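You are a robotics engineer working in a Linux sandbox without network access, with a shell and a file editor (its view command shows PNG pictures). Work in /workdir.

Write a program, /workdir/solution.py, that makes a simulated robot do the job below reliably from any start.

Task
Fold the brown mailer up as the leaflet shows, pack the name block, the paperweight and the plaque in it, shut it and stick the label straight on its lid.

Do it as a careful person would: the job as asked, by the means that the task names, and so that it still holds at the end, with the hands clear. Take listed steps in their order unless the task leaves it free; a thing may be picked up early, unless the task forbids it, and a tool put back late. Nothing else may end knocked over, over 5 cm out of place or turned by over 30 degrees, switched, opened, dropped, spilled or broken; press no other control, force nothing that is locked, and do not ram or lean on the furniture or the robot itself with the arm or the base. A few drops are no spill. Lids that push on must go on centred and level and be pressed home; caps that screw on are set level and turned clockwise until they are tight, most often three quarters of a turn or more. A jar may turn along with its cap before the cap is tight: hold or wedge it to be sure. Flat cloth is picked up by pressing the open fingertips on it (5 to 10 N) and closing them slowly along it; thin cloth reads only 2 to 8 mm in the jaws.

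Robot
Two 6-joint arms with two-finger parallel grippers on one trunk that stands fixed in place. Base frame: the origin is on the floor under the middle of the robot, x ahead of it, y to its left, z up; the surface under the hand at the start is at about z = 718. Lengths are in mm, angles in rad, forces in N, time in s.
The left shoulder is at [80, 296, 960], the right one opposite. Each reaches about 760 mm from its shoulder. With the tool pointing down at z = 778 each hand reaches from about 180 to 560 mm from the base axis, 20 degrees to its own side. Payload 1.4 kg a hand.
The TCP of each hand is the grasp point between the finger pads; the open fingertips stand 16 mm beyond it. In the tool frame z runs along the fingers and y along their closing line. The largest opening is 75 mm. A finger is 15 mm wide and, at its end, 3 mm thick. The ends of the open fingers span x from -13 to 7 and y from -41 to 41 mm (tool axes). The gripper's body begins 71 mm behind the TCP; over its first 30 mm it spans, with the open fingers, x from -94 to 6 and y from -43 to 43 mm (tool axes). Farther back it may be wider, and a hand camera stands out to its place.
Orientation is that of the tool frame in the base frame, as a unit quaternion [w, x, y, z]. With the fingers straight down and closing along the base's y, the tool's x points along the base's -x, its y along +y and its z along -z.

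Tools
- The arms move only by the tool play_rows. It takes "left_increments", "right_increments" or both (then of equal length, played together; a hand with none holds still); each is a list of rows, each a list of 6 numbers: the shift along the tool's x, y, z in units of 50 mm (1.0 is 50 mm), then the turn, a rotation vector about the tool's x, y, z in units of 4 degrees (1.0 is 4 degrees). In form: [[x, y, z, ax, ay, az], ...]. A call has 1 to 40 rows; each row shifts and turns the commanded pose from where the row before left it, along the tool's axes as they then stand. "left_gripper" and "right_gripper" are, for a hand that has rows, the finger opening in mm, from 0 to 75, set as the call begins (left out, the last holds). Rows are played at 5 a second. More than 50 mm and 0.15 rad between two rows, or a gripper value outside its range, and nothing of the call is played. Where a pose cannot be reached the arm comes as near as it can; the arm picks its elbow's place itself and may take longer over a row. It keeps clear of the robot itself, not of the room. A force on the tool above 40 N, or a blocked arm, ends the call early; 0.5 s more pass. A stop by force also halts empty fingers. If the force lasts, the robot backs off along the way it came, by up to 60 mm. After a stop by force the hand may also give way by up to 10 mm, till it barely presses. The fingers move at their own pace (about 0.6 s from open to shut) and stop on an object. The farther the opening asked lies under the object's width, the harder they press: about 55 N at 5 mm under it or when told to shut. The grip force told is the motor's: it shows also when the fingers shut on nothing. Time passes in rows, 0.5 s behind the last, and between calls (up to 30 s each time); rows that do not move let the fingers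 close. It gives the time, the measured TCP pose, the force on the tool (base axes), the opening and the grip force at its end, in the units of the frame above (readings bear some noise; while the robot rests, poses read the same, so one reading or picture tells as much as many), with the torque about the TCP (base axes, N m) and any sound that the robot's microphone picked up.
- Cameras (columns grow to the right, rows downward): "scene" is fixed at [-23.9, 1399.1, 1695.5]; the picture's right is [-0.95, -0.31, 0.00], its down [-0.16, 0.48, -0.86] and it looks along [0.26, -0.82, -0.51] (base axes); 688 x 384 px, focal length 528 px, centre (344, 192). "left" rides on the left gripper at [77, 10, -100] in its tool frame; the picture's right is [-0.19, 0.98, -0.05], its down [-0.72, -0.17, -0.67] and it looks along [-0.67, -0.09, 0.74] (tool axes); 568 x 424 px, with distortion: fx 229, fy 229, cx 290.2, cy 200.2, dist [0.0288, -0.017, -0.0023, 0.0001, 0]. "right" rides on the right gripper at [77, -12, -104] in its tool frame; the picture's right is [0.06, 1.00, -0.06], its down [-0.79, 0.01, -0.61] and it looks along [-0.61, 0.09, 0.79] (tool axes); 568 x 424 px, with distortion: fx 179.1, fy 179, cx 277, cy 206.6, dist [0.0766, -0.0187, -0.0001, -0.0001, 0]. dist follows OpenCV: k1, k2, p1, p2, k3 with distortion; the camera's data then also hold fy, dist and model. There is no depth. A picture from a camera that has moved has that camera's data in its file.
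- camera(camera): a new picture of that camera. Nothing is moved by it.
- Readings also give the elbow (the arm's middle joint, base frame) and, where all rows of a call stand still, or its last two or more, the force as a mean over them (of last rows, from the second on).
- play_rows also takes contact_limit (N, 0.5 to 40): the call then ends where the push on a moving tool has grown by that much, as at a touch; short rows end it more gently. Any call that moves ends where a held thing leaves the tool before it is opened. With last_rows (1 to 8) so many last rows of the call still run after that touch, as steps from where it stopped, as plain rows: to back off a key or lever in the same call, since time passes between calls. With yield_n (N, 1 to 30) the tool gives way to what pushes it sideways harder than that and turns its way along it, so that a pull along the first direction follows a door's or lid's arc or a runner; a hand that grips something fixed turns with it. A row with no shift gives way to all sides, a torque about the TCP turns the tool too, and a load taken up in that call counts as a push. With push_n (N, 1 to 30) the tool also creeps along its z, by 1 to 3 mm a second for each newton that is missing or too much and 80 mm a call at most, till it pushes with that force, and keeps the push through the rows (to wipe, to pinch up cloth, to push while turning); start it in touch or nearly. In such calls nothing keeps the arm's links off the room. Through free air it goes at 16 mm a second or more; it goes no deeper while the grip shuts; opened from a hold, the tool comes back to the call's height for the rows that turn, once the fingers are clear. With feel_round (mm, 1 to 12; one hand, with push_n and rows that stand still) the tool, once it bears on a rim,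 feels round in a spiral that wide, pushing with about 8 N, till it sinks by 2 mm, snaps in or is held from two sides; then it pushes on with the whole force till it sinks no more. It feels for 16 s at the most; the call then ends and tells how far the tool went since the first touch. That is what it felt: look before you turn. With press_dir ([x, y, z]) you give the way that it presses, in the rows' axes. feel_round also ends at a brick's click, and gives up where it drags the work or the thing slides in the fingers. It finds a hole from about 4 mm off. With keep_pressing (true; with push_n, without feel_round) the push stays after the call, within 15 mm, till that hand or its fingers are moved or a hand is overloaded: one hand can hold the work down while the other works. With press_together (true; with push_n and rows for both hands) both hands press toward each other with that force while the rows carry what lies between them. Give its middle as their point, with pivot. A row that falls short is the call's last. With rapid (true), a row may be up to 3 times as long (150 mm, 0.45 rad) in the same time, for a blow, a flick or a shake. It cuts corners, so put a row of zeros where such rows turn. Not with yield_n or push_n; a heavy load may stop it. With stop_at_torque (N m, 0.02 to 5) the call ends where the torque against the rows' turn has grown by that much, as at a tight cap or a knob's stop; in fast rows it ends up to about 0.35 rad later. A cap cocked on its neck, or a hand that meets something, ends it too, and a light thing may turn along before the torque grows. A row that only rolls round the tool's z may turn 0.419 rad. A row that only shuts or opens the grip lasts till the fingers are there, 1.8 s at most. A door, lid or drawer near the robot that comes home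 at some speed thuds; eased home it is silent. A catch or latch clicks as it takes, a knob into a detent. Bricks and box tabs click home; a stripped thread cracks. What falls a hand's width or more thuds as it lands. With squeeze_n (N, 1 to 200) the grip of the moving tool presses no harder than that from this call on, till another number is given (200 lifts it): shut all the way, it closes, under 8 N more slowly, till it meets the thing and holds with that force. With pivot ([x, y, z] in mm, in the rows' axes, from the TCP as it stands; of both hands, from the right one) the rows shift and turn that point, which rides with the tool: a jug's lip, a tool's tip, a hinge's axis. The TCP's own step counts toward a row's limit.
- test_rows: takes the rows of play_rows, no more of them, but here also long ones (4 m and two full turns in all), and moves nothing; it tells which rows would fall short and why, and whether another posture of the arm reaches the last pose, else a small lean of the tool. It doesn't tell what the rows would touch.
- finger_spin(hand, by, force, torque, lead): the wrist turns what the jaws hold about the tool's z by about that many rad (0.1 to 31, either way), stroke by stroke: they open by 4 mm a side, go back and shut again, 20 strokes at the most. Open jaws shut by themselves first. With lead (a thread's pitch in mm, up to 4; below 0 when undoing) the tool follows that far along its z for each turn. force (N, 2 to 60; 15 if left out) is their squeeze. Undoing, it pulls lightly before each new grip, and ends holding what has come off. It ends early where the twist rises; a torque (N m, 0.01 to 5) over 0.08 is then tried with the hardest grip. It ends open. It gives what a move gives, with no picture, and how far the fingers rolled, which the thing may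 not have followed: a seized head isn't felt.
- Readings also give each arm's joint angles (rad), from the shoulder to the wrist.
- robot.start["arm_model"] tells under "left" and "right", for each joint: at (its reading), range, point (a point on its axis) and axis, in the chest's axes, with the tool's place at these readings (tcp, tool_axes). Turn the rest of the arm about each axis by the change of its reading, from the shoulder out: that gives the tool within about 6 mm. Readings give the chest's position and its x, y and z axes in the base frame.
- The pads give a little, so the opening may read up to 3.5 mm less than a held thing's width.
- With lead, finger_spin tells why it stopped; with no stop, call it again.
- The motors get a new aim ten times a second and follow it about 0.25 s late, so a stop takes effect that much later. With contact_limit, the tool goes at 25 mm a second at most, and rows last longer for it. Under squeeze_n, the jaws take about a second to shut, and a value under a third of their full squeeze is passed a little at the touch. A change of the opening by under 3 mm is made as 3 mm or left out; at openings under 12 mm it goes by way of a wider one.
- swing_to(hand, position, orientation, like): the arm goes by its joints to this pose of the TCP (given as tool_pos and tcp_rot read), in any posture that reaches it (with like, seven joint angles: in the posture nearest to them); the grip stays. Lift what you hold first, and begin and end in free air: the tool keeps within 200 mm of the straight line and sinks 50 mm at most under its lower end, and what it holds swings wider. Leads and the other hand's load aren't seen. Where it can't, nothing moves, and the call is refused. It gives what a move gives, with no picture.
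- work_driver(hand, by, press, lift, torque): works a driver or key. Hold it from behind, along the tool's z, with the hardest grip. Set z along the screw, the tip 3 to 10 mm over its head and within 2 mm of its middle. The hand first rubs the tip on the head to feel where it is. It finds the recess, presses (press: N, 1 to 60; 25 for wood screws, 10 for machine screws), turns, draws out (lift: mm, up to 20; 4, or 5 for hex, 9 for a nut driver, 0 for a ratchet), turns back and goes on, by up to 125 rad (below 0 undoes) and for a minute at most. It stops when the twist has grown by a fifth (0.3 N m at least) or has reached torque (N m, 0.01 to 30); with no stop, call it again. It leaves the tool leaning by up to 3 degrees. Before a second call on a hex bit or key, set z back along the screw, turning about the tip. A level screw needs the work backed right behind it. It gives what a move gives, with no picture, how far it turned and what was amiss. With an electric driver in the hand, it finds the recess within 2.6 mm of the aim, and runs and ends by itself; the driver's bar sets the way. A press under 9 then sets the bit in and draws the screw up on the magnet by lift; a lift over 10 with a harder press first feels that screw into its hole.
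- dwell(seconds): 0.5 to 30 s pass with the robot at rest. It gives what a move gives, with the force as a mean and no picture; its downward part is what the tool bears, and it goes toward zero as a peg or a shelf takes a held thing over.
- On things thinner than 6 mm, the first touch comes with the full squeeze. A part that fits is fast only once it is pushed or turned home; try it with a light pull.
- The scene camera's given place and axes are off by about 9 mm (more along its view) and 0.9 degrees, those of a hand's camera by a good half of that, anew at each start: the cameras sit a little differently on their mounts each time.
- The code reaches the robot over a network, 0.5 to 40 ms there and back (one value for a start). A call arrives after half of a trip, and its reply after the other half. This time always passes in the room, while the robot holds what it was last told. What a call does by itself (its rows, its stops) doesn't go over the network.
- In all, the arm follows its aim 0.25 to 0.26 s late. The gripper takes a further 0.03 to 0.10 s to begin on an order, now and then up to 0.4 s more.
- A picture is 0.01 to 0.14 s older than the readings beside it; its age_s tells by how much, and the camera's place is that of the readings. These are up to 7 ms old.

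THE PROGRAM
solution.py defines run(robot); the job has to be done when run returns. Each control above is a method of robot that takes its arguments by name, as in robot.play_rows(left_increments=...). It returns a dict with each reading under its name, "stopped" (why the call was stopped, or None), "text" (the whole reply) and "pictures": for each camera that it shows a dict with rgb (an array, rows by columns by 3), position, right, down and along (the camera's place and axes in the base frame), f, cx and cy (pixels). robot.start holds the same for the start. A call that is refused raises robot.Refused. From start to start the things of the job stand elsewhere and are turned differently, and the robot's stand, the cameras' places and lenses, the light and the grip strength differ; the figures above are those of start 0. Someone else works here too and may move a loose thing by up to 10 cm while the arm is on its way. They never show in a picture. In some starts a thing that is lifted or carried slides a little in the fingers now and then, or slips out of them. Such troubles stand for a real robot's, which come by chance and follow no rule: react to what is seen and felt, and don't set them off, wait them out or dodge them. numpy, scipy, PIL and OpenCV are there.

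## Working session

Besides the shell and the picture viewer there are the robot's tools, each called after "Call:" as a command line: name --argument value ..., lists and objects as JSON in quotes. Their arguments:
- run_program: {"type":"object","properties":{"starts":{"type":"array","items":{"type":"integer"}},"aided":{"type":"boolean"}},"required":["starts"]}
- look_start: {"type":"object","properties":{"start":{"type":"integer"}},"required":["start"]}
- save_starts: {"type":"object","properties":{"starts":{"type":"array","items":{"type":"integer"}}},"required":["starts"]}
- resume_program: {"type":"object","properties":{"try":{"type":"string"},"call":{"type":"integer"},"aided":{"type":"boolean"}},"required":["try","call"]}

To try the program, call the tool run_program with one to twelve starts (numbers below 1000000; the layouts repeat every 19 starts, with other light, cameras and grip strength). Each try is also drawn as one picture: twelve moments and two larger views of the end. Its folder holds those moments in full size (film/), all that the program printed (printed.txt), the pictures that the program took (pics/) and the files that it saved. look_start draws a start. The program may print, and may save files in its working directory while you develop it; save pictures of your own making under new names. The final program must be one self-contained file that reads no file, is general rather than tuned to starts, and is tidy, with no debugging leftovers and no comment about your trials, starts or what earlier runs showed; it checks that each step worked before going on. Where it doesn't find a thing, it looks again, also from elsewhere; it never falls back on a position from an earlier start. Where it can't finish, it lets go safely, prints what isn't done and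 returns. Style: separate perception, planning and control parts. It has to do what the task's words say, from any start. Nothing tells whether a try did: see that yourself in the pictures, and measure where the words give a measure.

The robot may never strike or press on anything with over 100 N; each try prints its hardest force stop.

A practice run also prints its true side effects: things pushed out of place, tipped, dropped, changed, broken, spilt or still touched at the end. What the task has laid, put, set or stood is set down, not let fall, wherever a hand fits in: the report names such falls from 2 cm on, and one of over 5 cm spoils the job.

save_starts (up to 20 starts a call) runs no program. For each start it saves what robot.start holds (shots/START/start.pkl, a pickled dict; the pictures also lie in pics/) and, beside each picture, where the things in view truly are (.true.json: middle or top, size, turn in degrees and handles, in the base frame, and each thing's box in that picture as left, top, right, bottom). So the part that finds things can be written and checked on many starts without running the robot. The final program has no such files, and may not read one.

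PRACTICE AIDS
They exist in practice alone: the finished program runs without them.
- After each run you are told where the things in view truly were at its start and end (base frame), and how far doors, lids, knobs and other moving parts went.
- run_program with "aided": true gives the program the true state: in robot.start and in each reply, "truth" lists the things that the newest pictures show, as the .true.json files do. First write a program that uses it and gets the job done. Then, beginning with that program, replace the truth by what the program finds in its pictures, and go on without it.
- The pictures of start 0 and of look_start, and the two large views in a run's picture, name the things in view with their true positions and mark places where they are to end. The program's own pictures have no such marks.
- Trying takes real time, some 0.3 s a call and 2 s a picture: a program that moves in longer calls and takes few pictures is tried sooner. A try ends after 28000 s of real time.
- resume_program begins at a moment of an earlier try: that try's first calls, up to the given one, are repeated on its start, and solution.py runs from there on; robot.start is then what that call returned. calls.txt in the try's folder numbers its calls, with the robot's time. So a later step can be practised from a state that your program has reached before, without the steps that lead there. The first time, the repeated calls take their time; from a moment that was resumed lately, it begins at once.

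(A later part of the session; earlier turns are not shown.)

Call:
run_program --starts '[608,609,610,611,612,613,614,615,616,617,618,619]'

```text
start 608: the program ran to its end; ended at 2373 s after 1055 calls; force stops 2, the hardest at 40 N; side effects: none; picture: runs/145_start608/film.png
truly, at the start (base frame, mm): brown mailer middle [348.0, 55.0, 719.0], turned -104.0 degrees; name block middle [280.0, 279.0, 727.0], turned -32.0 degrees; brown mailer inside top [352.0, 54.0, 721.0], turned -104.0 degrees; paperweight middle [506.0, 215.0, 726.0], turned 172.0 degrees; plaque middle [595.0, 267.0, 726.0], turned -151.0 degrees; label middle [557.0, -175.0, 793.0], turned -118.0 degrees; brown mailer right front ear middle [244.0, -30.0, 719.0], turned to -0.0 degrees (shut 90.0, open 0.0); brown mailer right outer wall middle [319.0, -58.0, 719.0], turned to -0.0 degrees (shut 90.0, open 0.0); brown mailer right wall top middle [312.0, -88.0, 719.0], turned to 0.0 degrees (shut 90.0, open 0.0); brown mailer right inner wall middle [304.0, -117.0, 719.0], turned to 0.0 degrees (shut 90.0, open 0.0); brown mailer front wall middle [270.0, 75.0, 719.0], turned to 0.0 degrees (shut 90.0, open 0.0); brown mailer right back ear middle [398.0, -70.0, 719.0], turned to 0.0 degrees (shut 90.0, open 0.0); brown mailer left front ear middle [298.0, 179.0, 719.0], turned to -0.0 degrees (shut 90.0, open 0.0); brown mailer left wall top middle [385.0, 197.0, 719.0], turned to 0.0 degrees (shut 90.0, open 0.0); brown mailer back wall middle [427.0, 35.0, 719.0], turned to -0.0 degrees (shut 90.0, open 0.0); brown mailer left inner wall middle [392.0, 226.0, 719.0], turned to 0.0 degrees (shut 90.0, open 0.0)
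truly, at the end (base frame, mm): label middle [386.0, -81.0, 774.0], turned -81.0 degrees; brown mailer right wall top middle [396.0, -144.0, 774.0], turned to 94.2 degrees (shut 90.0, open 0.0); brown mailer right outer wall middle [396.0, -148.0, 747.0], turned to 89.5 degrees (shut 90.0, open 0.0); brown mailer right inner wall middle [395.0, -141.0, 747.0], turned to 86.0 degrees (shut 90.0, open 0.0); brown mailer right lid wing middle [394.0, -132.0, 752.0], turned to 102.5 degrees (shut 90.0, open 0.0); brown mailer front wall middle [328.0, -69.0, 746.0], turned to 89.4 degrees (shut 90.0, open 0.0); brown mailer tuck flap middle [331.0, -69.0, 746.0], turned to 88.0 degrees (shut 90.0, open 0.0); brown mailer lid middle [382.0, -60.0, 772.0], turned to 91.5 degrees (shut 90.0, open 0.0); brown mailer left wall top middle [367.0, 24.0, 774.0], turned to 89.2 degrees (shut 90.0, open 0.0); brown mailer left outer wall middle [367.0, 27.0, 747.0], turned to 89.5 degrees (shut 90.0, open 0.0); brown mailer back wall middle [434.0, -52.0, 747.0], turned to 91.1 degrees (shut 90.0, open 0.0); brown mailer left inner wall middle [368.0, 20.0, 747.0], turned to 90.1 degrees (shut 90.0, open 0.0); brown mailer left lid wing middle [369.0, 16.0, 752.0], turned to 88.9 degrees (shut 90.0, open 0.0)
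truly, parts that move: brown mailer right front ear turns from 90 (shut) to 0 (open) degrees: -0 at the start, -28.5 to 148.1 on the way, 89.5 at the end; brown mailer right outer wall turns from 90 (shut) to 0 (open) degrees: -0 at the start, -0.2 to 90.5 on the way, 89.5 at the end; brown mailer right wall top turns from 90 (shut) to 0 (open) degrees: 0 at the start, 0 to 109.4 on the way, 94.2 at the end; brown mailer right inner wall turns from 90 (shut) to 0 (open) degrees: 0 at the start, 0 to 109.1 on the way, 86 at the end; brown mailer front wall turns from 90 (shut) to 0 (open) degrees: 0 at the start, -0.4 to 146.9 on the way, 89.4 at the end; brown mailer right back ear turns from 90 (shut) to 0 (open) degrees: 0 at the start, -27.9 to 148.5 on the way, 89.5 at the end; brown mailer left front ear turns from 90 (shut) to 0 (open) degrees: -0 at the start, -28.5 to 153.6 on the way, 89.5 at the end; brown mailer left wall top turns from 90 (shut) to 0 (open) degrees: 0 at the start, -0.2 to 110.4 on the way, 89.2 at the end

start 609: the program ran to its end; ended at 2488 s after 1110 calls; force stops 1, the hardest at 40 N; side effects: none; picture: runs/145_start609/film.png
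truly, at the start (base frame, mm): brown mailer middle [268.0, 51.0, 714.0], turned -99.0 degrees; name block middle [263.0, 327.0, 722.0], turned -121.0 degrees; brown mailer inside top [272.0, 50.0, 716.0], turned -99.0 degrees; paperweight middle [461.0, 191.0, 721.0], turned -138.0 degrees; plaque middle [355.0, 290.0, 721.0], turned -44.0 degrees; label middle [353.0, -410.0, 788.0], turned -89.0 degrees; brown mailer left inner wall middle [295.0, 226.0, 714.0], turned to 0.0 degrees (shut 90.0, open 0.0); brown mailer left wall top middle [290.0, 196.0, 714.0], turned to 0.0 degrees (shut 90.0, open 0.0); brown mailer left outer wall middle [286.0, 166.0, 714.0], turned to -0.0 degrees (shut 90.0, open 0.0); brown mailer right outer wall middle [250.0, -64.0, 714.0], turned to -0.0 degrees (shut 90.0, open 0.0); brown mailer right wall top middle [246.0, -94.0, 714.0], turned to 0.0 degrees (shut 90.0, open 0.0); brown mailer left back ear middle [363.0, 146.0, 714.0], turned to 0.0 degrees (shut 90.0, open 0.0); brown mailer right back ear middle [330.0, -68.0, 714.0], turned to 0.0 degrees (shut 90.0, open 0.0); brown mailer left front ear middle [206.0, 170.0, 714.0], turned to -0.0 degrees (shut 90.0, open 0.0); brown mailer right front ear middle [173.0, -44.0, 714.0], turned to -0.0 degrees (shut 90.0, open 0.0); brown mailer right inner wall middle [241.0, -124.0, 714.0], turned to 0.0 degrees (shut 90.0, open 0.0)
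truly, at the end (base frame, mm): brown mailer inside top [398.0, -80.0, 716.0], turned -82.0 degrees; label middle [399.0, -101.0, 769.0], turned -83.0 degrees; label feeder middle [396.0, -409.0, 750.0], turned -89.0 degrees; brown mailer right wall top middle [405.0, -165.0, 769.0], turned to 90.3 degrees (shut 90.0, open 0.0); brown mailer right outer wall middle [405.0, -168.0, 742.0], turned to 89.5 degrees (shut 90.0, open 0.0); brown mailer right lid wing middle [405.0, -156.0, 747.0], turned to 91.6 degrees (shut 90.0, open 0.0); brown mailer right inner wall middle [405.0, -161.0, 742.0], turned to 89.0 degrees (shut 90.0, open 0.0); brown mailer front wall middle [340.0, -88.0, 741.0], turned to 89.4 degrees (shut 90.0, open 0.0); brown mailer lid middle [394.0, -80.0, 767.0], turned to 91.5 degrees (shut 90.0, open 0.0); brown mailer tuck flap middle [343.0, -87.0, 740.0], turned to 88.0 degrees (shut 90.0, open 0.0); brown mailer back wall middle [446.0, -74.0, 742.0], turned to 91.1 degrees (shut 90.0, open 0.0); brown mailer left wall top middle [383.0, 4.0, 769.0], turned to 90.9 degrees (shut 90.0, open 0.0)
truly, parts that move: brown mailer left inner wall turns from 90 (shut) to 0 (open) degrees: 0 at the start, 0 to 111.2 on the way, 88.4 at the end; brown mailer left wall top turns from 90 (shut) to 0 (open) degrees: 0 at the start, 0 to 109.9 on the way, 90.9 at the end; brown mailer left outer wall turns from 90 (shut) to 0 (open) degrees: -0 at the start, -0 to 90.5 on the way, 89.5 at the end; brown mailer right outer wall turns from 90 (shut) to 0 (open) degrees: -0 at the start, -0 to 90.5 on the way, 89.5 at the end; brown mailer right wall top turns from 90 (shut) to 0 (open) degrees: 0 at the start, -0.1 to 102.4 on the way, 90.3 at the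 end; brown mailer left back ear turns from 90 (shut) to 0 (open) degrees: 0 at the start, -37 to 151.8 on the way, 89.5 at the end; brown mailer right back ear turns from 90 (shut) to 0 (open) degrees: 0 at the start, -37 to 145.9 on the way, 89.5 at the end; brown mailer left front ear turns from 90 (shut) to 0 (open) degrees: -0 at the start, -11.3 to 152 on the way, 89.5 at the end

start 610: the program ran to its end; ended at 1348 s after 529 calls; force stops 0; side effects: none; picture: runs/145_start610/film.png
truly, at the start (base frame, mm): brown mailer middle [346.0, 165.0, 723.0], turned -51.0 degrees; name block middle [196.0, 553.0, 731.0], turned 126.0 degrees; brown mailer inside top [349.0, 167.0, 725.0], turned -51.0 degrees; paperweight middle [304.0, 385.0, 730.0], turned -175.0 degrees; plaque middle [304.0, 564.0, 730.0], turned 176.0 degrees; label middle [355.0, -132.0, 797.0], turned -42.0 degrees; brown mailer front wall middle [283.0, 115.0, 723.0], turned to 0.0 degrees (shut 90.0, open 0.0); brown mailer right front ear middle [351.0, 31.0, 723.0], turned to -0.0 degrees (shut 90.0, open 0.0); label feeder middle [384.0, -100.0, 759.0], turned -42.0 degrees; brown mailer right outer wall middle [418.0, 74.0, 723.0], turned to -0.0 degrees (shut 90.0, open 0.0); brown mailer left front ear middle [216.0, 200.0, 723.0], turned to -0.0 degrees (shut 90.0, open 0.0); brown mailer right wall top middle [437.0, 50.0, 723.0], turned to 0.0 degrees (shut 90.0, open 0.0); brown mailer right inner wall middle [456.0, 26.0, 723.0], turned to 0.0 degrees (shut 90.0, open 0.0); brown mailer left outer wall middle [274.0, 256.0, 723.0], turned to -0.0 degrees (shut 90.0, open 0.0); brown mailer left inner wall middle [235.0, 303.0, 723.0], turned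 to 0.0 degrees (shut 90.0, open 0.0); brown mailer back wall middle [409.0, 215.0, 723.0], turned to -0.0 degrees (shut 90.0, open 0.0)
truly, at the end (base frame, mm): brown mailer middle [325.0, 241.0, 723.0], turned -10.0 degrees; name block middle [196.0, 553.0, 731.0], turned 126.0 degrees; brown mailer inside top [326.0, 245.0, 725.0], turned -10.0 degrees; paperweight middle [364.0, 701.0, 730.0], turned -56.0 degrees; plaque middle [304.0, 564.0, 730.0], turned 176.0 degrees; label middle [355.0, -132.0, 797.0], turned -42.0 degrees; brown mailer tuck flap middle [351.0, 385.0, 873.0], turned to -1.3 degrees (shut 90.0, open 0.0); brown mailer left lid wing middle [247.0, 353.0, 817.0], turned to 0.1 degrees (shut 90.0, open 0.0); brown mailer lid middle [342.0, 336.0, 817.0], turned to -32.2 degrees (shut 90.0, open 0.0); brown mailer right lid wing middle [438.0, 319.0, 817.0], turned to 0.0 degrees (shut 90.0, open 0.0); brown mailer left back ear middle [232.0, 326.0, 748.0], turned to -24.0 degrees (shut 90.0, open 0.0); brown mailer left outer wall middle [211.0, 261.0, 723.0], turned to 0.0 degrees (shut 90.0, open 0.0); brown mailer left wall top middle [180.0, 267.0, 723.0], turned to -0.0 degrees (shut 90.0, open 0.0); brown mailer left inner wall middle [151.0, 272.0, 723.0], turned to -0.0 degrees (shut 90.0, open 0.0); brown mailer left front ear middle [204.0, 182.0, 729.0], turned to -0.0 degrees (shut 90.0, open 0.0); brown mailer front wall middle [311.0, 162.0, 730.0], turned to 13.4 degrees (shut 90.0, open 0.0)
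truly, parts that move: brown mailer front wall turns from 90 (shut) to 0 (open) degrees: 0 at the start, 0 to 35.5 on the way, 13.4 at the end; brown mailer right front ear turns from 90 (shut) to 0 (open) degrees: -0 at the start, -0 to -0 on the way, 0 at the end; brown mailer right outer wall turns from 90 (shut) to 0 (open) degrees: -0 at the start, -0 to 0.9 on the way, 0 at the end; brown mailer left front ear turns from 90 (shut) to 0 (open) degrees: -0 at the start, -0 to -0 on the way, -0 at the end; brown mailer right wall top turns from 90 (shut) to 0 (open) degrees: 0 at the start, -0.1 to 0 on the way, -0.1 at the end; brown mailer right inner wall turns from 90 (shut) to 0 (open) degrees: 0 at the start, 0 to 0.1 on the way, 0.1 at the end; brown mailer left outer wall turns from 90 (shut) to 0 (open) degrees: -0 at the start, -0 to 0.9 on the way, 0 at the end; brown mailer left inner wall turns from 90 (shut) to 0 (open) degrees: 0 at the start, 0 to 0 on the way, -0 at the end
Stopped: could not fold the front wall. Not done: fold the front wall, fold the right front ear, fold the right back ear, fold the left front ear, fold the left back ear, raise the right side, raise the left side, roll the right side in, roll the left side in, pack the name block, pack the paperweight, pack the plaque, bend the right wing, crimp the right wing, bend the left wing, crimp the left wing, bend the tuck flap, shut the lid, stick the label on, press the label down.

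start 611: the program ran to its end; ended at 2298 s after 999 calls; force stops 1, the hardest at 40 N; side effects: none; picture: runs/145_start611/film.png
truly, at the start (base frame, mm): brown mailer middle [435.0, -40.0, 731.0], turned -28.0 degrees; name block middle [375.0, 213.0, 738.0], turned 95.0 degrees; brown mailer inside top [437.0, -36.0, 732.0], turned -28.0 degrees; paperweight middle [597.0, 316.0, 737.0], turned -91.0 degrees; plaque middle [504.0, 346.0, 737.0], turned 166.0 degrees; label middle [477.0, -305.0, 805.0], turned -62.0 degrees; brown mailer left lid wing middle [424.0, 148.0, 731.0], turned to 0.0 degrees (shut 90.0, open 0.0); brown mailer left front ear middle [302.0, -60.0, 731.0], turned to -0.0 degrees (shut 90.0, open 0.0); brown mailer tuck flap middle [545.0, 169.0, 731.0], turned to -0.0 degrees (shut 90.0, open 0.0); brown mailer left back ear middle [376.0, 81.0, 731.0], turned to 0.0 degrees (shut 90.0, open 0.0); brown mailer left wall top middle [305.0, 29.0, 731.0], turned to 0.0 degrees (shut 90.0, open 0.0); brown mailer left outer wall middle [333.0, 14.0, 731.0], turned to -0.0 degrees (shut 90.0, open 0.0); brown mailer left inner wall middle [278.0, 43.0, 731.0], turned to 0.0 degrees (shut 90.0, open 0.0); brown mailer lid middle [510.0, 102.0, 731.0], turned to -0.0 degrees (shut 90.0, open 0.0); brown mailer front wall middle [398.0, -111.0, 731.0], turned to 0.0 degrees (shut 90.0, open 0.0); brown mailer back wall middle [473.0, 32.0, 731.0], turned to -0.0 degrees (shut 90.0, open 0.0)
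truly, at the end (base frame, mm): label middle [427.0, 23.0, 785.0], turned -61.0 degrees; brown mailer left wall top middle [377.0, 116.0, 786.0], turned to 92.7 degrees (shut 90.0, open 0.0); label feeder middle [515.0, -285.0, 767.0], turned -62.0 degrees; brown mailer left outer wall middle [375.0, 119.0, 759.0], turned to 89.5 degrees (shut 90.0, open 0.0); brown mailer left inner wall middle [378.0, 112.0, 759.0], turned to 86.5 degrees (shut 90.0, open 0.0); brown mailer left lid wing middle [383.0, 105.0, 764.0], turned to 102.3 degrees (shut 90.0, open 0.0); brown mailer lid middle [419.0, 42.0, 784.0], turned to 91.4 degrees (shut 90.0, open 0.0); brown mailer back wall middle [465.0, 68.0, 759.0], turned to 91.2 degrees (shut 90.0, open 0.0); brown mailer front wall middle [372.0, 15.0, 758.0], turned to 89.3 degrees (shut 90.0, open 0.0); brown mailer tuck flap middle [374.0, 16.0, 757.0], turned to 88.1 degrees (shut 90.0, open 0.0); brown mailer right wall top middle [461.0, -33.0, 786.0], turned to 91.3 degrees (shut 90.0, open 0.0)
truly, parts that move: brown mailer left lid wing turns from 90 (shut) to 0 (open) degrees: 0 at the start, -0.3 to 171.7 on the way, 102.3 at the end; brown mailer left front ear turns from 90 (shut) to 0 (open) degrees: -0 at the start, -27.9 to 151.2 on the way, 89.5 at the end; brown mailer tuck flap turns from 90 (shut) to 0 (open) degrees: -0 at the start, -1.6 to 115.9 on the way, 88.1 at the end; brown mailer left back ear turns from 90 (shut) to 0 (open) degrees: 0 at the start, -35.1 to 145.5 on the way, 89.5 at the end; brown mailer left wall top turns from 90 (shut) to 0 (open) degrees: 0 at the start, 0 to 106.6 on the way, 92.7 at the end; brown mailer left outer wall turns from 90 (shut) to 0 (open) degrees: -0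 at the start, -0 to 90.5 on the way, 89.5 at the end; brown mailer left inner wall turns from 90 (shut) to 0 (open) degrees: 0 at the start, 0 to 110.5 on the way, 86.5 at the end; brown mailer lid turns from 90 (shut) to 0 (open) degrees: -0 at the start, -46.2 to 91.4 on the way, 91.4 at the end

start 612: the program ran to its end; ended at 2418 s after 1050 calls; force stops 1, the hardest at 40 N; side effects: none; picture: runs/145_start612/film.png
truly, at the start (base frame, mm): brown mailer middle [338.0, 125.0, 726.0], turned -86.0 degrees; name block middle [283.0, 359.0, 733.0], turned -179.0 degrees; brown mailer inside top [342.0, 126.0, 727.0], turned -86.0 degrees; paperweight middle [490.0, 408.0, 732.0], turned 7.0 degrees; plaque middle [638.0, 377.0, 732.0], turned -77.0 degrees; label middle [514.0, -128.0, 800.0], turned -102.0 degrees; brown mailer right front ear middle [267.0, 11.0, 726.0], turned to -0.0 degrees (shut 90.0, open 0.0); brown mailer right outer wall middle [347.0, 10.0, 726.0], turned to -0.0 degrees (shut 90.0, open 0.0); brown mailer front wall middle [258.0, 119.0, 726.0], turned to 0.0 degrees (shut 90.0, open 0.0); brown mailer right wall top middle [350.0, -21.0, 726.0], turned to 0.0 degrees (shut 90.0, open 0.0); brown mailer right inner wall middle [352.0, -51.0, 726.0], turned to 0.0 degrees (shut 90.0, open 0.0); brown mailer left inner wall middle [325.0, 302.0, 726.0], turned to 0.0 degrees (shut 90.0, open 0.0); brown mailer right back ear middle [426.0, 24.0, 726.0], turned to 0.0 degrees (shut 90.0, open 0.0); brown mailer left wall top middle [327.0, 272.0, 726.0], turned to 0.0 degrees (shut 90.0, open 0.0); brown mailer left outer wall middle [329.0, 241.0, 726.0], turned to -0.0 degrees (shut 90.0,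 open 0.0); brown mailer back wall middle [419.0, 132.0, 726.0], turned to -0.0 degrees (shut 90.0, open 0.0)
truly, at the end (base frame, mm): label middle [357.0, -43.0, 780.0], turned -80.0 degrees; brown mailer right wall top middle [367.0, -110.0, 781.0], turned to 89.6 degrees (shut 90.0, open 0.0); brown mailer right outer wall middle [367.0, -113.0, 754.0], turned to 89.5 degrees (shut 90.0, open 0.0); brown mailer right inner wall middle [366.0, -106.0, 754.0], turned to 89.7 degrees (shut 90.0, open 0.0); brown mailer right lid wing middle [366.0, -99.0, 759.0], turned to 95.6 degrees (shut 90.0, open 0.0); brown mailer left wall top middle [342.0, 59.0, 781.0], turned to 93.8 degrees (shut 90.0, open 0.0); brown mailer left outer wall middle [341.0, 62.0, 754.0], turned to 89.5 degrees (shut 90.0, open 0.0); brown mailer left inner wall middle [342.0, 55.0, 754.0], turned to 85.4 degrees (shut 90.0, open 0.0); brown mailer left lid wing middle [344.0, 49.0, 759.0], turned to 95.3 degrees (shut 90.0, open 0.0); brown mailer lid middle [355.0, -25.0, 779.0], turned to 91.5 degrees (shut 90.0, open 0.0); brown mailer front wall middle [301.0, -33.0, 753.0], turned to 89.4 degrees (shut 90.0, open 0.0); brown mailer tuck flap middle [304.0, -33.0, 752.0], turned to 88.0 degrees (shut 90.0, open 0.0)
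truly, parts that move: brown mailer right front ear turns from 90 (shut) to 0 (open) degrees: -0 at the start, -27.9 to 150.1 on the way, 89.5 at the end; brown mailer right outer wall turns from 90 (shut) to 0 (open) degrees: -0 at the start, -0 to 90.5 on the way, 89.5 at the end; brown mailer front wall turns from 90 (shut) to 0 (open) degrees: 0 at the start, 0 to 146.7 on the way, 89.4 at the end; brown mailer right wall top turns from 90 (shut) to 0 (open) degrees: 0 at the start, -0.2 to 101.5 on the way, 89.6 at the end; brown mailer right inner wall turns from 90 (shut) to 0 (open) degrees: 0 at the start, 0 to 108.7 on the way, 89.7 at the end; brown mailer left inner wall turns from 90 (shut) to 0 (open) degrees: 0 at the start, 0 to 103.1 on the way, 85.4 at the end; brown mailer right back ear turns from 90 (shut) to 0 (open) degrees: 0 at the start, -52.1 to 148.3 on the way, 89.5 at the end; brown mailer left wall top turns from 90 (shut) to 0 (open) degrees: 0 at the start, 0 to 106.4 on the way, 93.8 at the end

start 613: the program ran to its end; ended at 2273 s after 1009 calls; force stops 1, the hardest at 40 N; side effects: none; picture: runs/145_start613/film.png
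truly, at the start (base frame, mm): brown mailer middle [424.0, 35.0, 727.0], turned -129.0 degrees; name block middle [550.0, 259.0, 735.0], turned -27.0 degrees; brown mailer inside top [427.0, 32.0, 729.0], turned -129.0 degrees; paperweight middle [452.0, 266.0, 734.0], turned 74.0 degrees; plaque middle [659.0, 201.0, 734.0], turned -131.0 degrees; label middle [504.0, -354.0, 801.0], turned -87.0 degrees; brown mailer left front ear middle [430.0, 169.0, 727.0], turned to -0.0 degrees (shut 90.0, open 0.0); brown mailer front wall middle [361.0, 85.0, 727.0], turned to 0.0 degrees (shut 90.0, open 0.0); brown mailer right inner wall middle [313.0, -104.0, 727.0], turned to 0.0 degrees (shut 90.0, open 0.0); brown mailer right wall top middle [332.0, -80.0, 727.0], turned to 0.0 degrees (shut 90.0, open 0.0); brown mailer right front ear middle [294.0, 0.0, 727.0], turned to -0.0 degrees (shut 90.0, open 0.0); brown mailer left outer wall middle [497.0, 125.0, 727.0], turned to -0.0 degrees (shut 90.0, open 0.0); brown mailer right outer wall middle [352.0, -56.0, 727.0], turned to -0.0 degrees (shut 90.0, open 0.0); brown mailer left wall top middle [516.0, 149.0, 727.0], turned to 0.0 degrees (shut 90.0, open 0.0); brown mailer left inner wall middle [535.0, 173.0, 727.0], turned to 0.0 degrees (shut 90.0, open 0.0); brown mailer right back ear middle [419.0, -100.0, 727.0], turned to 0.0 degrees (shut 90.0, open 0.0)
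truly, at the end (base frame, mm): brown mailer inside top [403.0, -15.0, 729.0], turned -69.0 degrees; label middle [405.0, -36.0, 782.0], turned -69.0 degrees; label feeder middle [547.0, -352.0, 763.0], turned -87.0 degrees; brown mailer right wall top middle [430.0, -96.0, 782.0], turned to 89.5 degrees (shut 90.0, open 0.0); brown mailer left wall top middle [368.0, 62.0, 783.0], turned to 85.3 degrees (shut 90.0, open 0.0); brown mailer right outer wall middle [432.0, -99.0, 755.0], turned to 89.5 degrees (shut 90.0, open 0.0); brown mailer right lid wing middle [428.0, -87.0, 760.0], turned to 93.4 degrees (shut 90.0, open 0.0); brown mailer right inner wall middle [429.0, -93.0, 755.0], turned to 90.0 degrees (shut 90.0, open 0.0); brown mailer left outer wall middle [367.0, 65.0, 755.0], turned to 89.5 degrees (shut 90.0, open 0.0); brown mailer left inner wall middle [370.0, 59.0, 756.0], turned to 93.9 degrees (shut 90.0, open 0.0); brown mailer left lid wing middle [373.0, 52.0, 760.0], turned to 100.8 degrees (shut 90.0, open 0.0); brown mailer front wall middle [349.0, -37.0, 754.0], turned to 89.4 degrees (shut 90.0, open 0.0); brown mailer tuck flap middle [352.0, -35.0, 754.0], turned to 88.0 degrees (shut 90.0, open 0.0); brown mailer lid middle [400.0, -17.0, 780.0], turned to 91.5 degrees (shut 90.0, open 0.0)
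truly, parts that move: brown mailer left front ear turns from 90 (shut) to 0 (open) degrees: -0 at the start, -37.1 to 153.6 on the way, 89.5 at the end; brown mailer front wall turns from 90 (shut) to 0 (open) degrees: 0 at the start, 0 to 148.8 on the way, 89.4 at the end; brown mailer right inner wall turns from 90 (shut) to 0 (open) degrees: 0 at the start, 0 to 112.9 on the way, 90 at the end; brown mailer right wall top turns from 90 (shut) to 0 (open) degrees: 0 at the start, 0 to 105 on the way, 89.5 at the end; brown mailer right front ear turns from 90 (shut) to 0 (open) degrees: -0 at the start, -37.1 to 151.2 on the way, 89.5 at the end; brown mailer left outer wall turns from 90 (shut) to 0 (open) degrees: -0 at the start, -0 to 90.5 on the way, 89.5 at the end; brown mailer right outer wall turns from 90 (shut) to 0 (open) degrees: -0 at the start, -0 to 90.6 on the way, 89.5 at the end; brown mailer left wall top turns from 90 (shut) to 0 (open) degrees: 0 at the start, 0 to 106.8 on the way, 85.3 at the end

start 614: the program ran to its end; ended at 2543 s after 1106 calls; force stops 2, the hardest at 40 N; side effects: none; picture: runs/145_start614/film.png
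truly, at the start (base frame, mm): brown mailer middle [243.0, -30.0, 719.0], turned -91.0 degrees; name block middle [233.0, 241.0, 726.0], turned -6.0 degrees; brown mailer inside top [247.0, -30.0, 720.0], turned -91.0 degrees; paperweight middle [455.0, 175.0, 725.0], turned 85.0 degrees; plaque middle [366.0, 205.0, 725.0], turned 28.0 degrees; label middle [338.0, -445.0, 792.0], turned -71.0 degrees; brown mailer right back ear middle [321.0, -139.0, 719.0], turned to 0.0 degrees (shut 90.0, open 0.0); brown mailer back wall middle [324.0, -31.0, 719.0], turned to -0.0 degrees (shut 90.0, open 0.0); brown mailer right outer wall middle [241.0, -146.0, 719.0], turned to -0.0 degrees (shut 90.0, open 0.0); brown mailer right lid wing middle [402.0, -129.0, 719.0], turned to 0.0 degrees (shut 90.0, open 0.0); brown mailer right wall top middle [240.0, -177.0, 719.0], turned to 0.0 degrees (shut 90.0, open 0.0); brown mailer lid middle [403.0, -32.0, 719.0], turned to -0.0 degrees (shut 90.0, open 0.0); brown mailer right inner wall middle [240.0, -207.0, 719.0], turned to 0.0 degrees (shut 90.0, open 0.0); brown mailer right front ear middle [161.0, -137.0, 719.0], turned to -0.0 degrees (shut 90.0, open 0.0); brown mailer front wall middle [162.0, -29.0, 719.0], turned to 0.0 degrees (shut 90.0, open 0.0); brown mailer tuck flap middle [479.0, -33.0, 719.0], turned to -0.0 degrees (shut 90.0, open 0.0)
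truly, at the end (base frame, mm): brown mailer inside top [393.0, -62.0, 720.0], turned -81.0 degrees; label middle [394.0, -84.0, 773.0], turned -82.0 degrees; label feeder middle [378.0, -431.0, 755.0], turned -71.0 degrees; brown mailer right wall top middle [402.0, -147.0, 774.0], turned to 87.7 degrees (shut 90.0, open 0.0); brown mailer right outer wall middle [403.0, -150.0, 746.0], turned to 89.5 degrees (shut 90.0, open 0.0); brown mailer right inner wall middle [402.0, -143.0, 747.0], turned to 91.5 degrees (shut 90.0, open 0.0); brown mailer right lid wing middle [401.0, -135.0, 752.0], turned to 100.7 degrees (shut 90.0, open 0.0); brown mailer front wall middle [336.0, -71.0, 746.0], turned to 89.4 degrees (shut 90.0, open 0.0); brown mailer tuck flap middle [339.0, -70.0, 745.0], turned to 88.0 degrees (shut 90.0, open 0.0); brown mailer lid middle [390.0, -62.0, 771.0], turned to 91.5 degrees (shut 90.0, open 0.0); brown mailer left wall top middle [376.0, 22.0, 774.0], turned to 89.4 degrees (shut 90.0, open 0.0); brown mailer left outer wall middle [375.0, 25.0, 746.0], turned to 89.5 degrees (shut 90.0, open 0.0); brown mailer back wall middle [441.0, -54.0, 746.0], turned to 91.1 degrees (shut 90.0, open 0.0); brown mailer left inner wall middle [376.0, 18.0, 747.0], turned to 89.9 degrees (shut 90.0, open 0.0); brown mailer left lid wing middle [378.0, 13.0, 751.0], turned to 91.4 degrees (shut 90.0, open 0.0)
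truly, parts that move: brown mailer right back ear turns from 90 (shut) to 0 (open) degrees: 0 at the start, -19.9 to 148.7 on the way, 89.5 at the end; brown mailer back wall turns from 90 (shut) to 0 (open) degrees: -0 at the start, -0 to 143.3 on the way, 91.1 at the end; brown mailer right outer wall turns from 90 (shut) to 0 (open) degrees: -0 at the start, -0 to 90.5 on the way, 89.5 at the end; brown mailer right lid wing turns from 90 (shut) to 0 (open) degrees: 0 at the start, 0 to 169.3 on the way, 100.7 at the end; brown mailer right wall top turns from 90 (shut) to 0 (open) degrees: 0 at the start, 0 to 108.4 on the way, 87.7 at the end; brown mailer lid turns from 90 (shut) to 0 (open) degrees: -0 at the start, -30.2 to 91.5 on the way, 91.5 at the end; brown mailer right inner wall turns from 90 (shut) to 0 (open) degrees: 0 at the start, 0 to 111.8 on the way, 91.5 at the end; brown mailer right front ear turns from 90 (shut) to 0 (open) degrees: -0 at the start, -27.9 to 151.1 on the way, 89.5 at the end

start 615: the program ran to its end; ended at 2233 s after 977 calls; force stops 2, the hardest at 40 N; side effects: none; picture: runs/145_start615/film.png
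truly, at the start (base frame, mm): brown mailer middle [394.0, 45.0, 721.0], turned -142.0 degrees; name block middle [310.0, 250.0, 729.0], turned 92.0 degrees; brown mailer inside top [396.0, 42.0, 723.0], turned -142.0 degrees; paperweight middle [392.0, 349.0, 728.0], turned -152.0 degrees; plaque middle [484.0, 423.0, 728.0], turned 45.0 degrees; label middle [491.0, -299.0, 795.0], turned -91.0 degrees; brown mailer front wall middle [344.0, 108.0, 721.0], turned to 0.0 degrees (shut 90.0, open 0.0); brown mailer left front ear middle [430.0, 174.0, 721.0], turned to -0.0 degrees (shut 90.0, open 0.0); brown mailer right front ear middle [259.0, 41.0, 721.0], turned to -0.0 degrees (shut 90.0, open 0.0); brown mailer left outer wall middle [485.0, 116.0, 721.0], turned to -0.0 degrees (shut 90.0, open 0.0); brown mailer left wall top middle [510.0, 135.0, 721.0], turned to 0.0 degrees (shut 90.0, open 0.0); label feeder middle [534.0, -300.0, 757.0], turned -91.0 degrees; brown mailer left inner wall middle [534.0, 154.0, 721.0], turned to 0.0 degrees (shut 90.0, open 0.0); brown mailer right outer wall middle [302.0, -26.0, 721.0], turned to -0.0 degrees (shut 90.0, open 0.0); brown mailer left back ear middle [528.0, 49.0, 721.0], turned to 0.0 degrees (shut 90.0, open 0.0); brown mailer back wall middle [444.0, -19.0, 721.0], turned to -0.0 degrees (shut 90.0, open 0.0)
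truly, at the end (base frame, mm): label middle [442.0, 16.0, 776.0], turned -61.0 degrees; brown mailer left wall top middle [391.0, 110.0, 776.0], turned to 89.1 degrees (shut 90.0, open 0.0); label feeder middle [534.0, -300.0, 757.0], turned -91.0 degrees; brown mailer left outer wall middle [390.0, 113.0, 749.0], turned to 89.5 degrees (shut 90.0, open 0.0); brown mailer left lid wing middle [398.0, 99.0, 754.0], turned to 100.9 degrees (shut 90.0, open 0.0); brown mailer lid middle [433.0, 35.0, 774.0], turned to 91.5 degrees (shut 90.0, open 0.0); brown mailer right wall top middle [474.0, -40.0, 776.0], turned to 92.1 degrees (shut 90.0, open 0.0)
truly, parts that move: brown mailer front wall turns from 90 (shut) to 0 (open) degrees: 0 at the start, 0 to 148.5 on the way, 89.4 at the end; brown mailer left front ear turns from 90 (shut) to 0 (open) degrees: -0 at the start, -35.9 to 154.3 on the way, 89.5 at the end; brown mailer right front ear turns from 90 (shut) to 0 (open) degrees: -0 at the start, -35.9 to 150 on the way, 89.5 at the end; brown mailer left outer wall turns from 90 (shut) to 0 (open) degrees: -0 at the start, -0 to 90.5 on the way, 89.5 at the end; brown mailer left wall top turns from 90 (shut) to 0 (open) degrees: 0 at the start, -0.2 to 105.9 on the way, 89.1 at the end; brown mailer left inner wall turns from 90 (shut) to 0 (open) degrees: 0 at the start, 0 to 111.5 on the way, 90.2 at the end; brown mailer right outer wall turns from 90 (shut) to 0 (open) degrees: -0 at the start, -0 to 90.5 on the way, 89.5 at the end; brown mailer left back ear turns from 90 (shut) to 0 (open) degrees: 0 at the start, -12.2 to 145.8 on the way, 89.5 at the end

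start 616: the program ran to its end; ended at 2311 s after 1023 calls; force stops 1, the hardest at 40 N; side effects: none; picture: runs/145_start616/film.png
truly, at the start (base frame, mm): brown mailer middle [458.0, 58.0, 726.0], turned 168.0 degrees; name block middle [267.0, 302.0, 733.0], turned 65.0 degrees; brown mailer inside top [457.0, 54.0, 727.0], turned 168.0 degrees; paperweight middle [361.0, 422.0, 732.0], turned -68.0 degrees; plaque middle [478.0, 274.0, 732.0], turned -171.0 degrees; label middle [549.0, -261.0, 800.0], turned -78.0 degrees; brown mailer right front ear middle [368.0, 158.0, 726.0], turned to -0.0 degrees (shut 90.0, open 0.0); label feeder middle [591.0, -252.0, 762.0], turned -78.0 degrees; brown mailer tuck flap middle [410.0, -173.0, 726.0], turned to -0.0 degrees (shut 90.0, open 0.0); brown mailer right inner wall middle [284.0, 94.0, 726.0], turned to 0.0 degrees (shut 90.0, open 0.0); brown mailer right wall top middle [314.0, 88.0, 726.0], turned to 0.0 degrees (shut 90.0, open 0.0); brown mailer front wall middle [474.0, 137.0, 726.0], turned to 0.0 degrees (shut 90.0, open 0.0); brown mailer right outer wall middle [344.0, 82.0, 726.0], turned to -0.0 degrees (shut 90.0, open 0.0); brown mailer lid middle [425.0, -99.0, 726.0], turned to -0.0 degrees (shut 90.0, open 0.0); brown mailer right back ear middle [335.0, 2.0, 726.0], turned to 0.0 degrees (shut 90.0, open 0.0); brown mailer left lid wing middle [520.0, -119.0, 726.0], turned to 0.0 degrees (shut 90.0, open 0.0)
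truly, at the end (base frame, mm): brown mailer inside top [383.0, 72.0, 727.0], turned -93.0 degrees; label middle [381.0, 51.0, 780.0], turned -93.0 degrees; brown mailer left wall top middle [383.0, 157.0, 781.0], turned to 84.7 degrees (shut 90.0, open 0.0); brown mailer left outer wall middle [383.0, 160.0, 754.0], turned to 89.5 degrees (shut 90.0, open 0.0); brown mailer left lid wing middle [383.0, 149.0, 759.0], turned to 88.9 degrees (shut 90.0, open 0.0); brown mailer left inner wall middle [383.0, 153.0, 754.0], turned to 94.5 degrees (shut 90.0, open 0.0); brown mailer lid middle [379.0, 72.0, 778.0], turned to 91.4 degrees (shut 90.0, open 0.0); brown mailer front wall middle [325.0, 74.0, 753.0], turned to 89.3 degrees (shut 90.0, open 0.0); brown mailer back wall middle [432.0, 69.0, 753.0], turned to 91.2 degrees (shut 90.0, open 0.0); label feeder middle [591.0, -252.0, 762.0], turned -78.0 degrees; brown mailer right wall top middle [375.0, -13.0, 781.0], turned to 88.5 degrees (shut 90.0, open 0.0); brown mailer right outer wall middle [375.0, -17.0, 754.0], turned to 89.5 degrees (shut 90.0, open 0.0)
truly, parts that move: brown mailer right front ear turns from 90 (shut) to 0 (open) degrees: -0 at the start, -25.9 to 149.7 on the way, 89.5 at the end; brown mailer tuck flap turns from 90 (shut) to 0 (open) degrees: -0 at the start, -1.4 to 117.1 on the way, 88.1 at the end; brown mailer right inner wall turns from 90 (shut) to 0 (open) degrees: 0 at the start, 0 to 110.1 on the way, 90.8 at the end; brown mailer right wall top turns from 90 (shut) to 0 (open) degrees: 0 at the start, 0 to 108.5 on the way, 88.5 at the end; brown mailer front wall turns from 90 (shut) to 0 (open) degrees: 0 at the start, 0 to 145.4 on the way, 89.3 at the end; brown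 mailer right outer wall turns from 90 (shut) to 0 (open) degrees: -0 at the start, -0 to 90.5 on the way, 89.5 at the end; brown mailer lid turns from 90 (shut) to 0 (open) degrees: -0 at the start, -41.8 to 91.4 on the way, 91.4 at the end; brown mailer right back ear turns from 90 (shut) to 0 (open) degrees: 0 at the start, -46.4 to 148.6 on the way, 89.5 at the end

start 617: the program ran to its end; ended at 2722 s after 1155 calls; force stops 0; side effects: none; picture: runs/145_start617/film.png
truly, at the start (base frame, mm): brown mailer middle [341.0, -165.0, 715.0], turned 79.0 degrees; name block middle [319.0, 81.0, 723.0], turned -119.0 degrees; brown mailer inside top [337.0, -164.0, 717.0], turned 79.0 degrees; paperweight middle [553.0, -99.0, 722.0], turned 153.0 degrees; plaque middle [508.0, -57.0, 722.0], turned 48.0 degrees; label middle [108.0, -501.0, 789.0], turned -112.0 degrees; brown mailer left outer wall middle [318.0, -279.0, 715.0], turned to -0.0 degrees (shut 90.0, open 0.0); brown mailer left wall top middle [312.0, -309.0, 715.0], turned to 0.0 degrees (shut 90.0, open 0.0); brown mailer left back ear middle [241.0, -256.0, 715.0], turned to 0.0 degrees (shut 90.0, open 0.0); brown mailer left inner wall middle [306.0, -339.0, 715.0], turned to 0.0 degrees (shut 90.0, open 0.0); brown mailer left front ear middle [398.0, -287.0, 715.0], turned to -0.0 degrees (shut 90.0, open 0.0); brown mailer left lid wing middle [164.0, -229.0, 715.0], turned to 0.0 degrees (shut 90.0, open 0.0); brown mailer back wall middle [261.0, -149.0, 715.0], turned to -0.0 degrees (shut 90.0, open 0.0); brown mailer front wall middle [420.0, -181.0, 715.0], turned to 0.0 degrees (shut 90.0, open 0.0); brown mailer lid middle [183.0, -134.0, 715.0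], turned to -0.0 degrees (shut 90.0, open 0.0); leaflet middle [502.0, -465.0, 846.0], turned -128.0 degrees
truly, at the end (base frame, mm): brown mailer inside top [394.0, -59.0, 717.0], turned -80.0 degrees; label middle [108.0, -501.0, 789.0], turned -112.0 degrees; leaflet middle [502.0, -466.0, 846.0], turned -128.0 degrees; label feeder middle [148.0, -517.0, 751.0], turned -112.0 degrees; brown mailer right wall top middle [406.0, -144.0, 770.0], turned to 92.7 degrees (shut 90.0, open 0.0); brown mailer right outer wall middle [406.0, -147.0, 743.0], turned to 89.5 degrees (shut 90.0, open 0.0); brown mailer right lid wing middle [405.0, -135.0, 748.0], turned to 91.9 degrees (shut 90.0, open 0.0); brown mailer right inner wall middle [405.0, -140.0, 743.0], turned to 87.3 degrees (shut 90.0, open 0.0); brown mailer front wall middle [337.0, -70.0, 742.0], turned to 89.1 degrees (shut 90.0, open 0.0); brown mailer tuck flap middle [340.0, -69.0, 741.0], turned to 88.3 degrees (shut 90.0, open 0.0); brown mailer lid middle [391.0, -60.0, 768.0], turned to 91.2 degrees (shut 90.0, open 0.0); brown mailer left wall top middle [375.0, 24.0, 770.0], turned to 93.7 degrees (shut 90.0, open 0.0); brown mailer left outer wall middle [375.0, 27.0, 743.0], turned to 89.5 degrees (shut 90.0, open 0.0); brown mailer back wall middle [443.0, -51.0, 743.0], turned to 91.3 degrees (shut 90.0, open 0.0); brown mailer left inner wall middle [376.0, 20.0, 743.0], turned to 85.6 degrees (shut 90.0, open 0.0); brown mailer left lid wing middle [378.0, 12.0, 748.0], turned to 100.3 degrees (shut 90.0, open 0.0)
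truly, parts that move: brown mailer left outer wall turns from 90 (shut) to 0 (open) degrees: -0 at the start, -0 to 90.5 on the way, 89.5 at the end; brown mailer left wall top turns from 90 (shut) to 0 (open) degrees: 0 at the start, 0 to 108.9 on the way, 93.7 at the end; brown mailer left back ear turns from 90 (shut) to 0 (open) degrees: 0 at the start, -27.3 to 146.3 on the way, 89.5 at the end; brown mailer left inner wall turns from 90 (shut) to 0 (open) degrees: 0 at the start, 0 to 110.3 on the way, 85.6 at the end; brown mailer left front ear turns from 90 (shut) to 0 (open) degrees: -0 at the start, -41.7 to 153.7 on the way, 89.5 at the end; brown mailer left lid wing turns from 90 (shut) to 0 (open) degrees: 0 at the start, -0.8 to 169.5 on the way, 100.3 at the end; brown mailer back wall turns from 90 (shut) to 0 (open) degrees: -0 at the start, -0 to 146 on the way, 91.3 at the end; brown mailer front wall turns from 90 (shut) to 0 (open) degrees: 0 at the start, 0 to 149.9 on the way, 89.1 at the end
Stopped: could not stick the label on; the label has moved. Not done: stick the label on, press the label down.

start 618: the program ran to its end; ended at 2658 s after 1150 calls; force stops 1, the hardest at 40 N; side effects: none; picture: runs/145_start618/film.png
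truly, at the start (base frame, mm): brown mailer middle [321.0, -77.0, 727.0], turned -104.0 degrees; name block middle [330.0, 171.0, 734.0], turned -35.0 degrees; brown mailer inside top [325.0, -78.0, 728.0], turned -104.0 degrees; paperweight middle [588.0, -34.0, 733.0], turned -159.0 degrees; plaque middle [451.0, 144.0, 733.0], turned 52.0 degrees; label middle [234.0, -475.0, 801.0], turned -115.0 degrees; brown mailer left wall top middle [357.0, 66.0, 727.0], turned to 0.0 degrees (shut 90.0, open 0.0); brown mailer left inner wall middle [364.0, 95.0, 727.0], turned to 0.0 degrees (shut 90.0, open 0.0); brown mailer left outer wall middle [349.0, 36.0, 727.0], turned to -0.0 degrees (shut 90.0, open 0.0); brown mailer left front ear middle [270.0, 47.0, 727.0], turned to -0.0 degrees (shut 90.0, open 0.0); brown mailer right back ear middle [372.0, -201.0, 727.0], turned to 0.0 degrees (shut 90.0, open 0.0); brown mailer right wall top middle [286.0, -219.0, 727.0], turned to 0.0 degrees (shut 90.0, open 0.0); brown mailer right outer wall middle [293.0, -189.0, 727.0], turned to -0.0 degrees (shut 90.0, open 0.0); brown mailer right inner wall middle [278.0, -249.0, 727.0], turned to 0.0 degrees (shut 90.0, open 0.0); brown mailer left back ear middle [425.0, 9.0, 727.0], turned to 0.0 degrees (shut 90.0, open 0.0); brown mailer front wall middle [243.0, -57.0, 727.0], turned to 0.0 degrees (shut 90.0, open 0.0)
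truly, at the end (base frame, mm): brown mailer inside top [393.0, -55.0, 728.0], turned -81.0 degrees; label middle [395.0, -77.0, 781.0], turned -83.0 degrees; label feeder middle [273.0, -493.0, 763.0], turned -115.0 degrees; brown mailer right wall top middle [402.0, -140.0, 782.0], turned to 90.3 degrees (shut 90.0, open 0.0); brown mailer right outer wall middle [403.0, -143.0, 755.0], turned to 89.5 degrees (shut 90.0, open 0.0); brown mailer right lid wing middle [402.0, -130.0, 760.0], turned to 94.4 degrees (shut 90.0, open 0.0); brown mailer right inner wall middle [402.0, -136.0, 755.0], turned to 89.0 degrees (shut 90.0, open 0.0); leaflet middle [595.0, -379.0, 858.0], turned -126.0 degrees; brown mailer front wall middle [336.0, -64.0, 754.0], turned to 89.4 degrees (shut 90.0, open 0.0); brown mailer tuck flap middle [339.0, -63.0, 753.0], turned to 88.0 degrees (shut 90.0, open 0.0); brown mailer lid middle [390.0, -55.0, 780.0], turned to 91.5 degrees (shut 90.0, open 0.0); brown mailer left wall top middle [377.0, 29.0, 782.0], turned to 88.4 degrees (shut 90.0, open 0.0); brown mailer left outer wall middle [376.0, 32.0, 755.0], turned to 89.5 degrees (shut 90.0, open 0.0); brown mailer back wall middle [442.0, -48.0, 755.0], turned to 91.1 degrees (shut 90.0, open 0.0); brown mailer left inner wall middle [377.0, 25.0, 755.0], turned to 90.8 degrees (shut 90.0, open 0.0); brown mailer left lid wing middle [379.0, 19.0, 760.0], turned to 93.7 degrees (shut 90.0, open 0.0)
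truly, parts that move: brown mailer left wall top turns from 90 (shut) to 0 (open) degrees: 0 at the start, 0 to 107.6 on the way, 88.4 at the end; brown mailer left inner wall turns from 90 (shut) to 0 (open) degrees: 0 at the start, 0 to 109.4 on the way, 90.8 at the end; brown mailer left outer wall turns from 90 (shut) to 0 (open) degrees: -0 at the start, -0 to 90.5 on the way, 89.5 at the end; brown mailer left front ear turns from 90 (shut) to 0 (open) degrees: -0 at the start, -32.8 to 150.1 on the way, 89.5 at the end; brown mailer right back ear turns from 90 (shut) to 0 (open) degrees: 0 at the start, -27.9 to 145.7 on the way, 89.5 at the end; brown mailer right wall top turns from 90 (shut) to 0 (open) degrees: 0 at the start, 0 to 108.9 on the way, 90.3 at the end; brown mailer right outer wall turns from 90 (shut) to 0 (open) degrees: -0 at the start, -0 to 90.5 on the way, 89.5 at the end; brown mailer right inner wall turns from 90 (shut) to 0 (open) degrees: 0 at the start, -1.5 to 109.4 on the way, 89 at the end

start 619: the program ran to its end; ended at 2459 s after 1084 calls; force stops 2, the hardest at 40 N; side effects: none; picture: runs/145_start619/film.png
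truly, at the start (base frame, mm): brown mailer middle [315.0, -92.0, 713.0], turned -105.0 degrees; name block middle [281.0, 161.0, 721.0], turned 94.0 degrees; brown mailer inside top [319.0, -93.0, 715.0], turned -105.0 degrees; paperweight middle [530.0, 44.0, 720.0], turned -143.0 degrees; plaque middle [645.0, 91.0, 720.0], turned -23.0 degrees; label middle [280.0, -502.0, 787.0], turned -77.0 degrees; brown mailer right back ear middle [363.0, -218.0, 713.0], turned to 0.0 degrees (shut 90.0, open 0.0); brown mailer right outer wall middle [284.0, -204.0, 713.0], turned to -0.0 degrees (shut 90.0, open 0.0); brown mailer right wall top middle [276.0, -234.0, 713.0], turned to 0.0 degrees (shut 90.0, open 0.0); brown mailer right inner wall middle [267.0, -263.0, 713.0], turned to 0.0 degrees (shut 90.0, open 0.0); brown mailer back wall middle [393.0, -114.0, 713.0], turned to -0.0 degrees (shut 90.0, open 0.0); brown mailer right lid wing middle [444.0, -229.0, 713.0], turned to 0.0 degrees (shut 90.0, open 0.0); brown mailer right front ear middle [209.0, -175.0, 713.0], turned to -0.0 degrees (shut 90.0, open 0.0); brown mailer lid middle [469.0, -135.0, 713.0], turned to -0.0 degrees (shut 90.0, open 0.0); brown mailer front wall middle [237.0, -71.0, 713.0], turned to 0.0 degrees (shut 90.0, open 0.0); brown mailer tuck flap middle [542.0, -155.0, 713.0], turned to -0.0 degrees (shut 90.0, open 0.0)
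truly, at the end (base frame, mm): label middle [387.0, -79.0, 768.0], turned -80.0 degrees; label feeder middle [322.0, -492.0, 749.0], turned -77.0 degrees; brown mailer right wall top middle [401.0, -141.0, 768.0], turned to 93.3 degrees (shut 90.0, open 0.0); brown mailer right outer wall middle [402.0, -144.0, 741.0], turned to 89.5 degrees (shut 90.0, open 0.0); brown mailer right lid wing middle [400.0, -133.0, 746.0], turned to 90.6 degrees (shut 90.0, open 0.0); brown mailer right inner wall middle [401.0, -137.0, 741.0], turned to 86.0 degrees (shut 90.0, open 0.0); brown mailer front wall middle [333.0, -67.0, 740.0], turned to 89.4 degrees (shut 90.0, open 0.0); brown mailer tuck flap middle [336.0, -67.0, 740.0], turned to 88.0 degrees (shut 90.0, open 0.0); brown mailer lid middle [386.0, -57.0, 766.0], turned to 91.5 degrees (shut 90.0, open 0.0); brown mailer left wall top middle [370.0, 26.0, 768.0], turned to 91.1 degrees (shut 90.0, open 0.0); brown mailer left outer wall middle [370.0, 30.0, 741.0], turned to 89.5 degrees (shut 90.0, open 0.0); brown mailer left inner wall middle [371.0, 23.0, 741.0], turned to 88.2 degrees (shut 90.0, open 0.0)
truly, parts that move: brown mailer right back ear turns from 90 (shut) to 0 (open) degrees: 0 at the start, -27.9 to 147.4 on the way, 89.5 at the end; brown mailer right outer wall turns from 90 (shut) to 0 (open) degrees: -0 at the start, -0 to 90.5 on the way, 89.5 at the end; brown mailer right wall top turns from 90 (shut) to 0 (open) degrees: 0 at the start, 0 to 106.4 on the way, 93.3 at the end; brown mailer right inner wall turns from 90 (shut) to 0 (open) degrees: 0 at the start, 0 to 110.2 on the way, 86 at the end; brown mailer back wall turns from 90 (shut) to 0 (open) degrees: -0 at the start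, -0 to 146.5 on the way, 91.1 at the end; brown mailer right lid wing turns from 90 (shut) to 0 (open) degrees: 0 at the start, 0 to 164.2 on the way, 90.6 at the end; brown mailer right front ear turns from 90 (shut) to 0 (open) degrees: -0 at the start, -29.1 to 149.2 on the way, 89.5 at the end; brown mailer lid turns from 90 (shut) to 0 (open) degrees: -0 at the start, -34.3 to 91.5 on the way, 91.5 at the end
```

```bash
cd /workdir; python tools/ends.py 145; grep -c . runs/145_start610/calls.txt; sed -n 1,6p runs/145_start610/calls.txt | cut -c1-200; ls runs/145_start610/pics | grep png | tail -3;  ls runs/145_start617/pics | grep png | tail -3; cat dev/devjob.py 2>/dev/null | head -5; ls dev | grep -v built | tr '\n' ' '; cat tools/graft.py
```

```text
529
1 0.8 s swing_to
2 1.5 s swing_to
3 8.0 s play_rows
4 9.8 s play_rows
5 9.8 s camera
6 11.1 s play_rows
577_left.png
580_right.png
582_right.png
986_right.png
991_right.png
997_left.png
__pycache__ acts.py base.py ctl.py est.py kin.py layouts.py maps.py model.py search.py shape.py slide_test.py src_144 """resumes an unaided try with the belief of an aided one on the same start"""
import sys; sys.path.insert(0,'/workdir/tools')
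from devjob import *
def patch(job,spy,L):
    job.arms.rebase(); job.arms.synchronise()
    for h in HANDS: job.arms.view(h)
    spy.note(spy.robot.camera(camera='scene'))
    L['truth_in']()
    for n in job.scene.items:
        if n in spy.truth: job.scene.items[n]=place_of(L['D']['G']@true_frame(spy.truth[n]))
    job.eyes.inspect({}); L['truth_in'](); job.eyes.inspect({})
```

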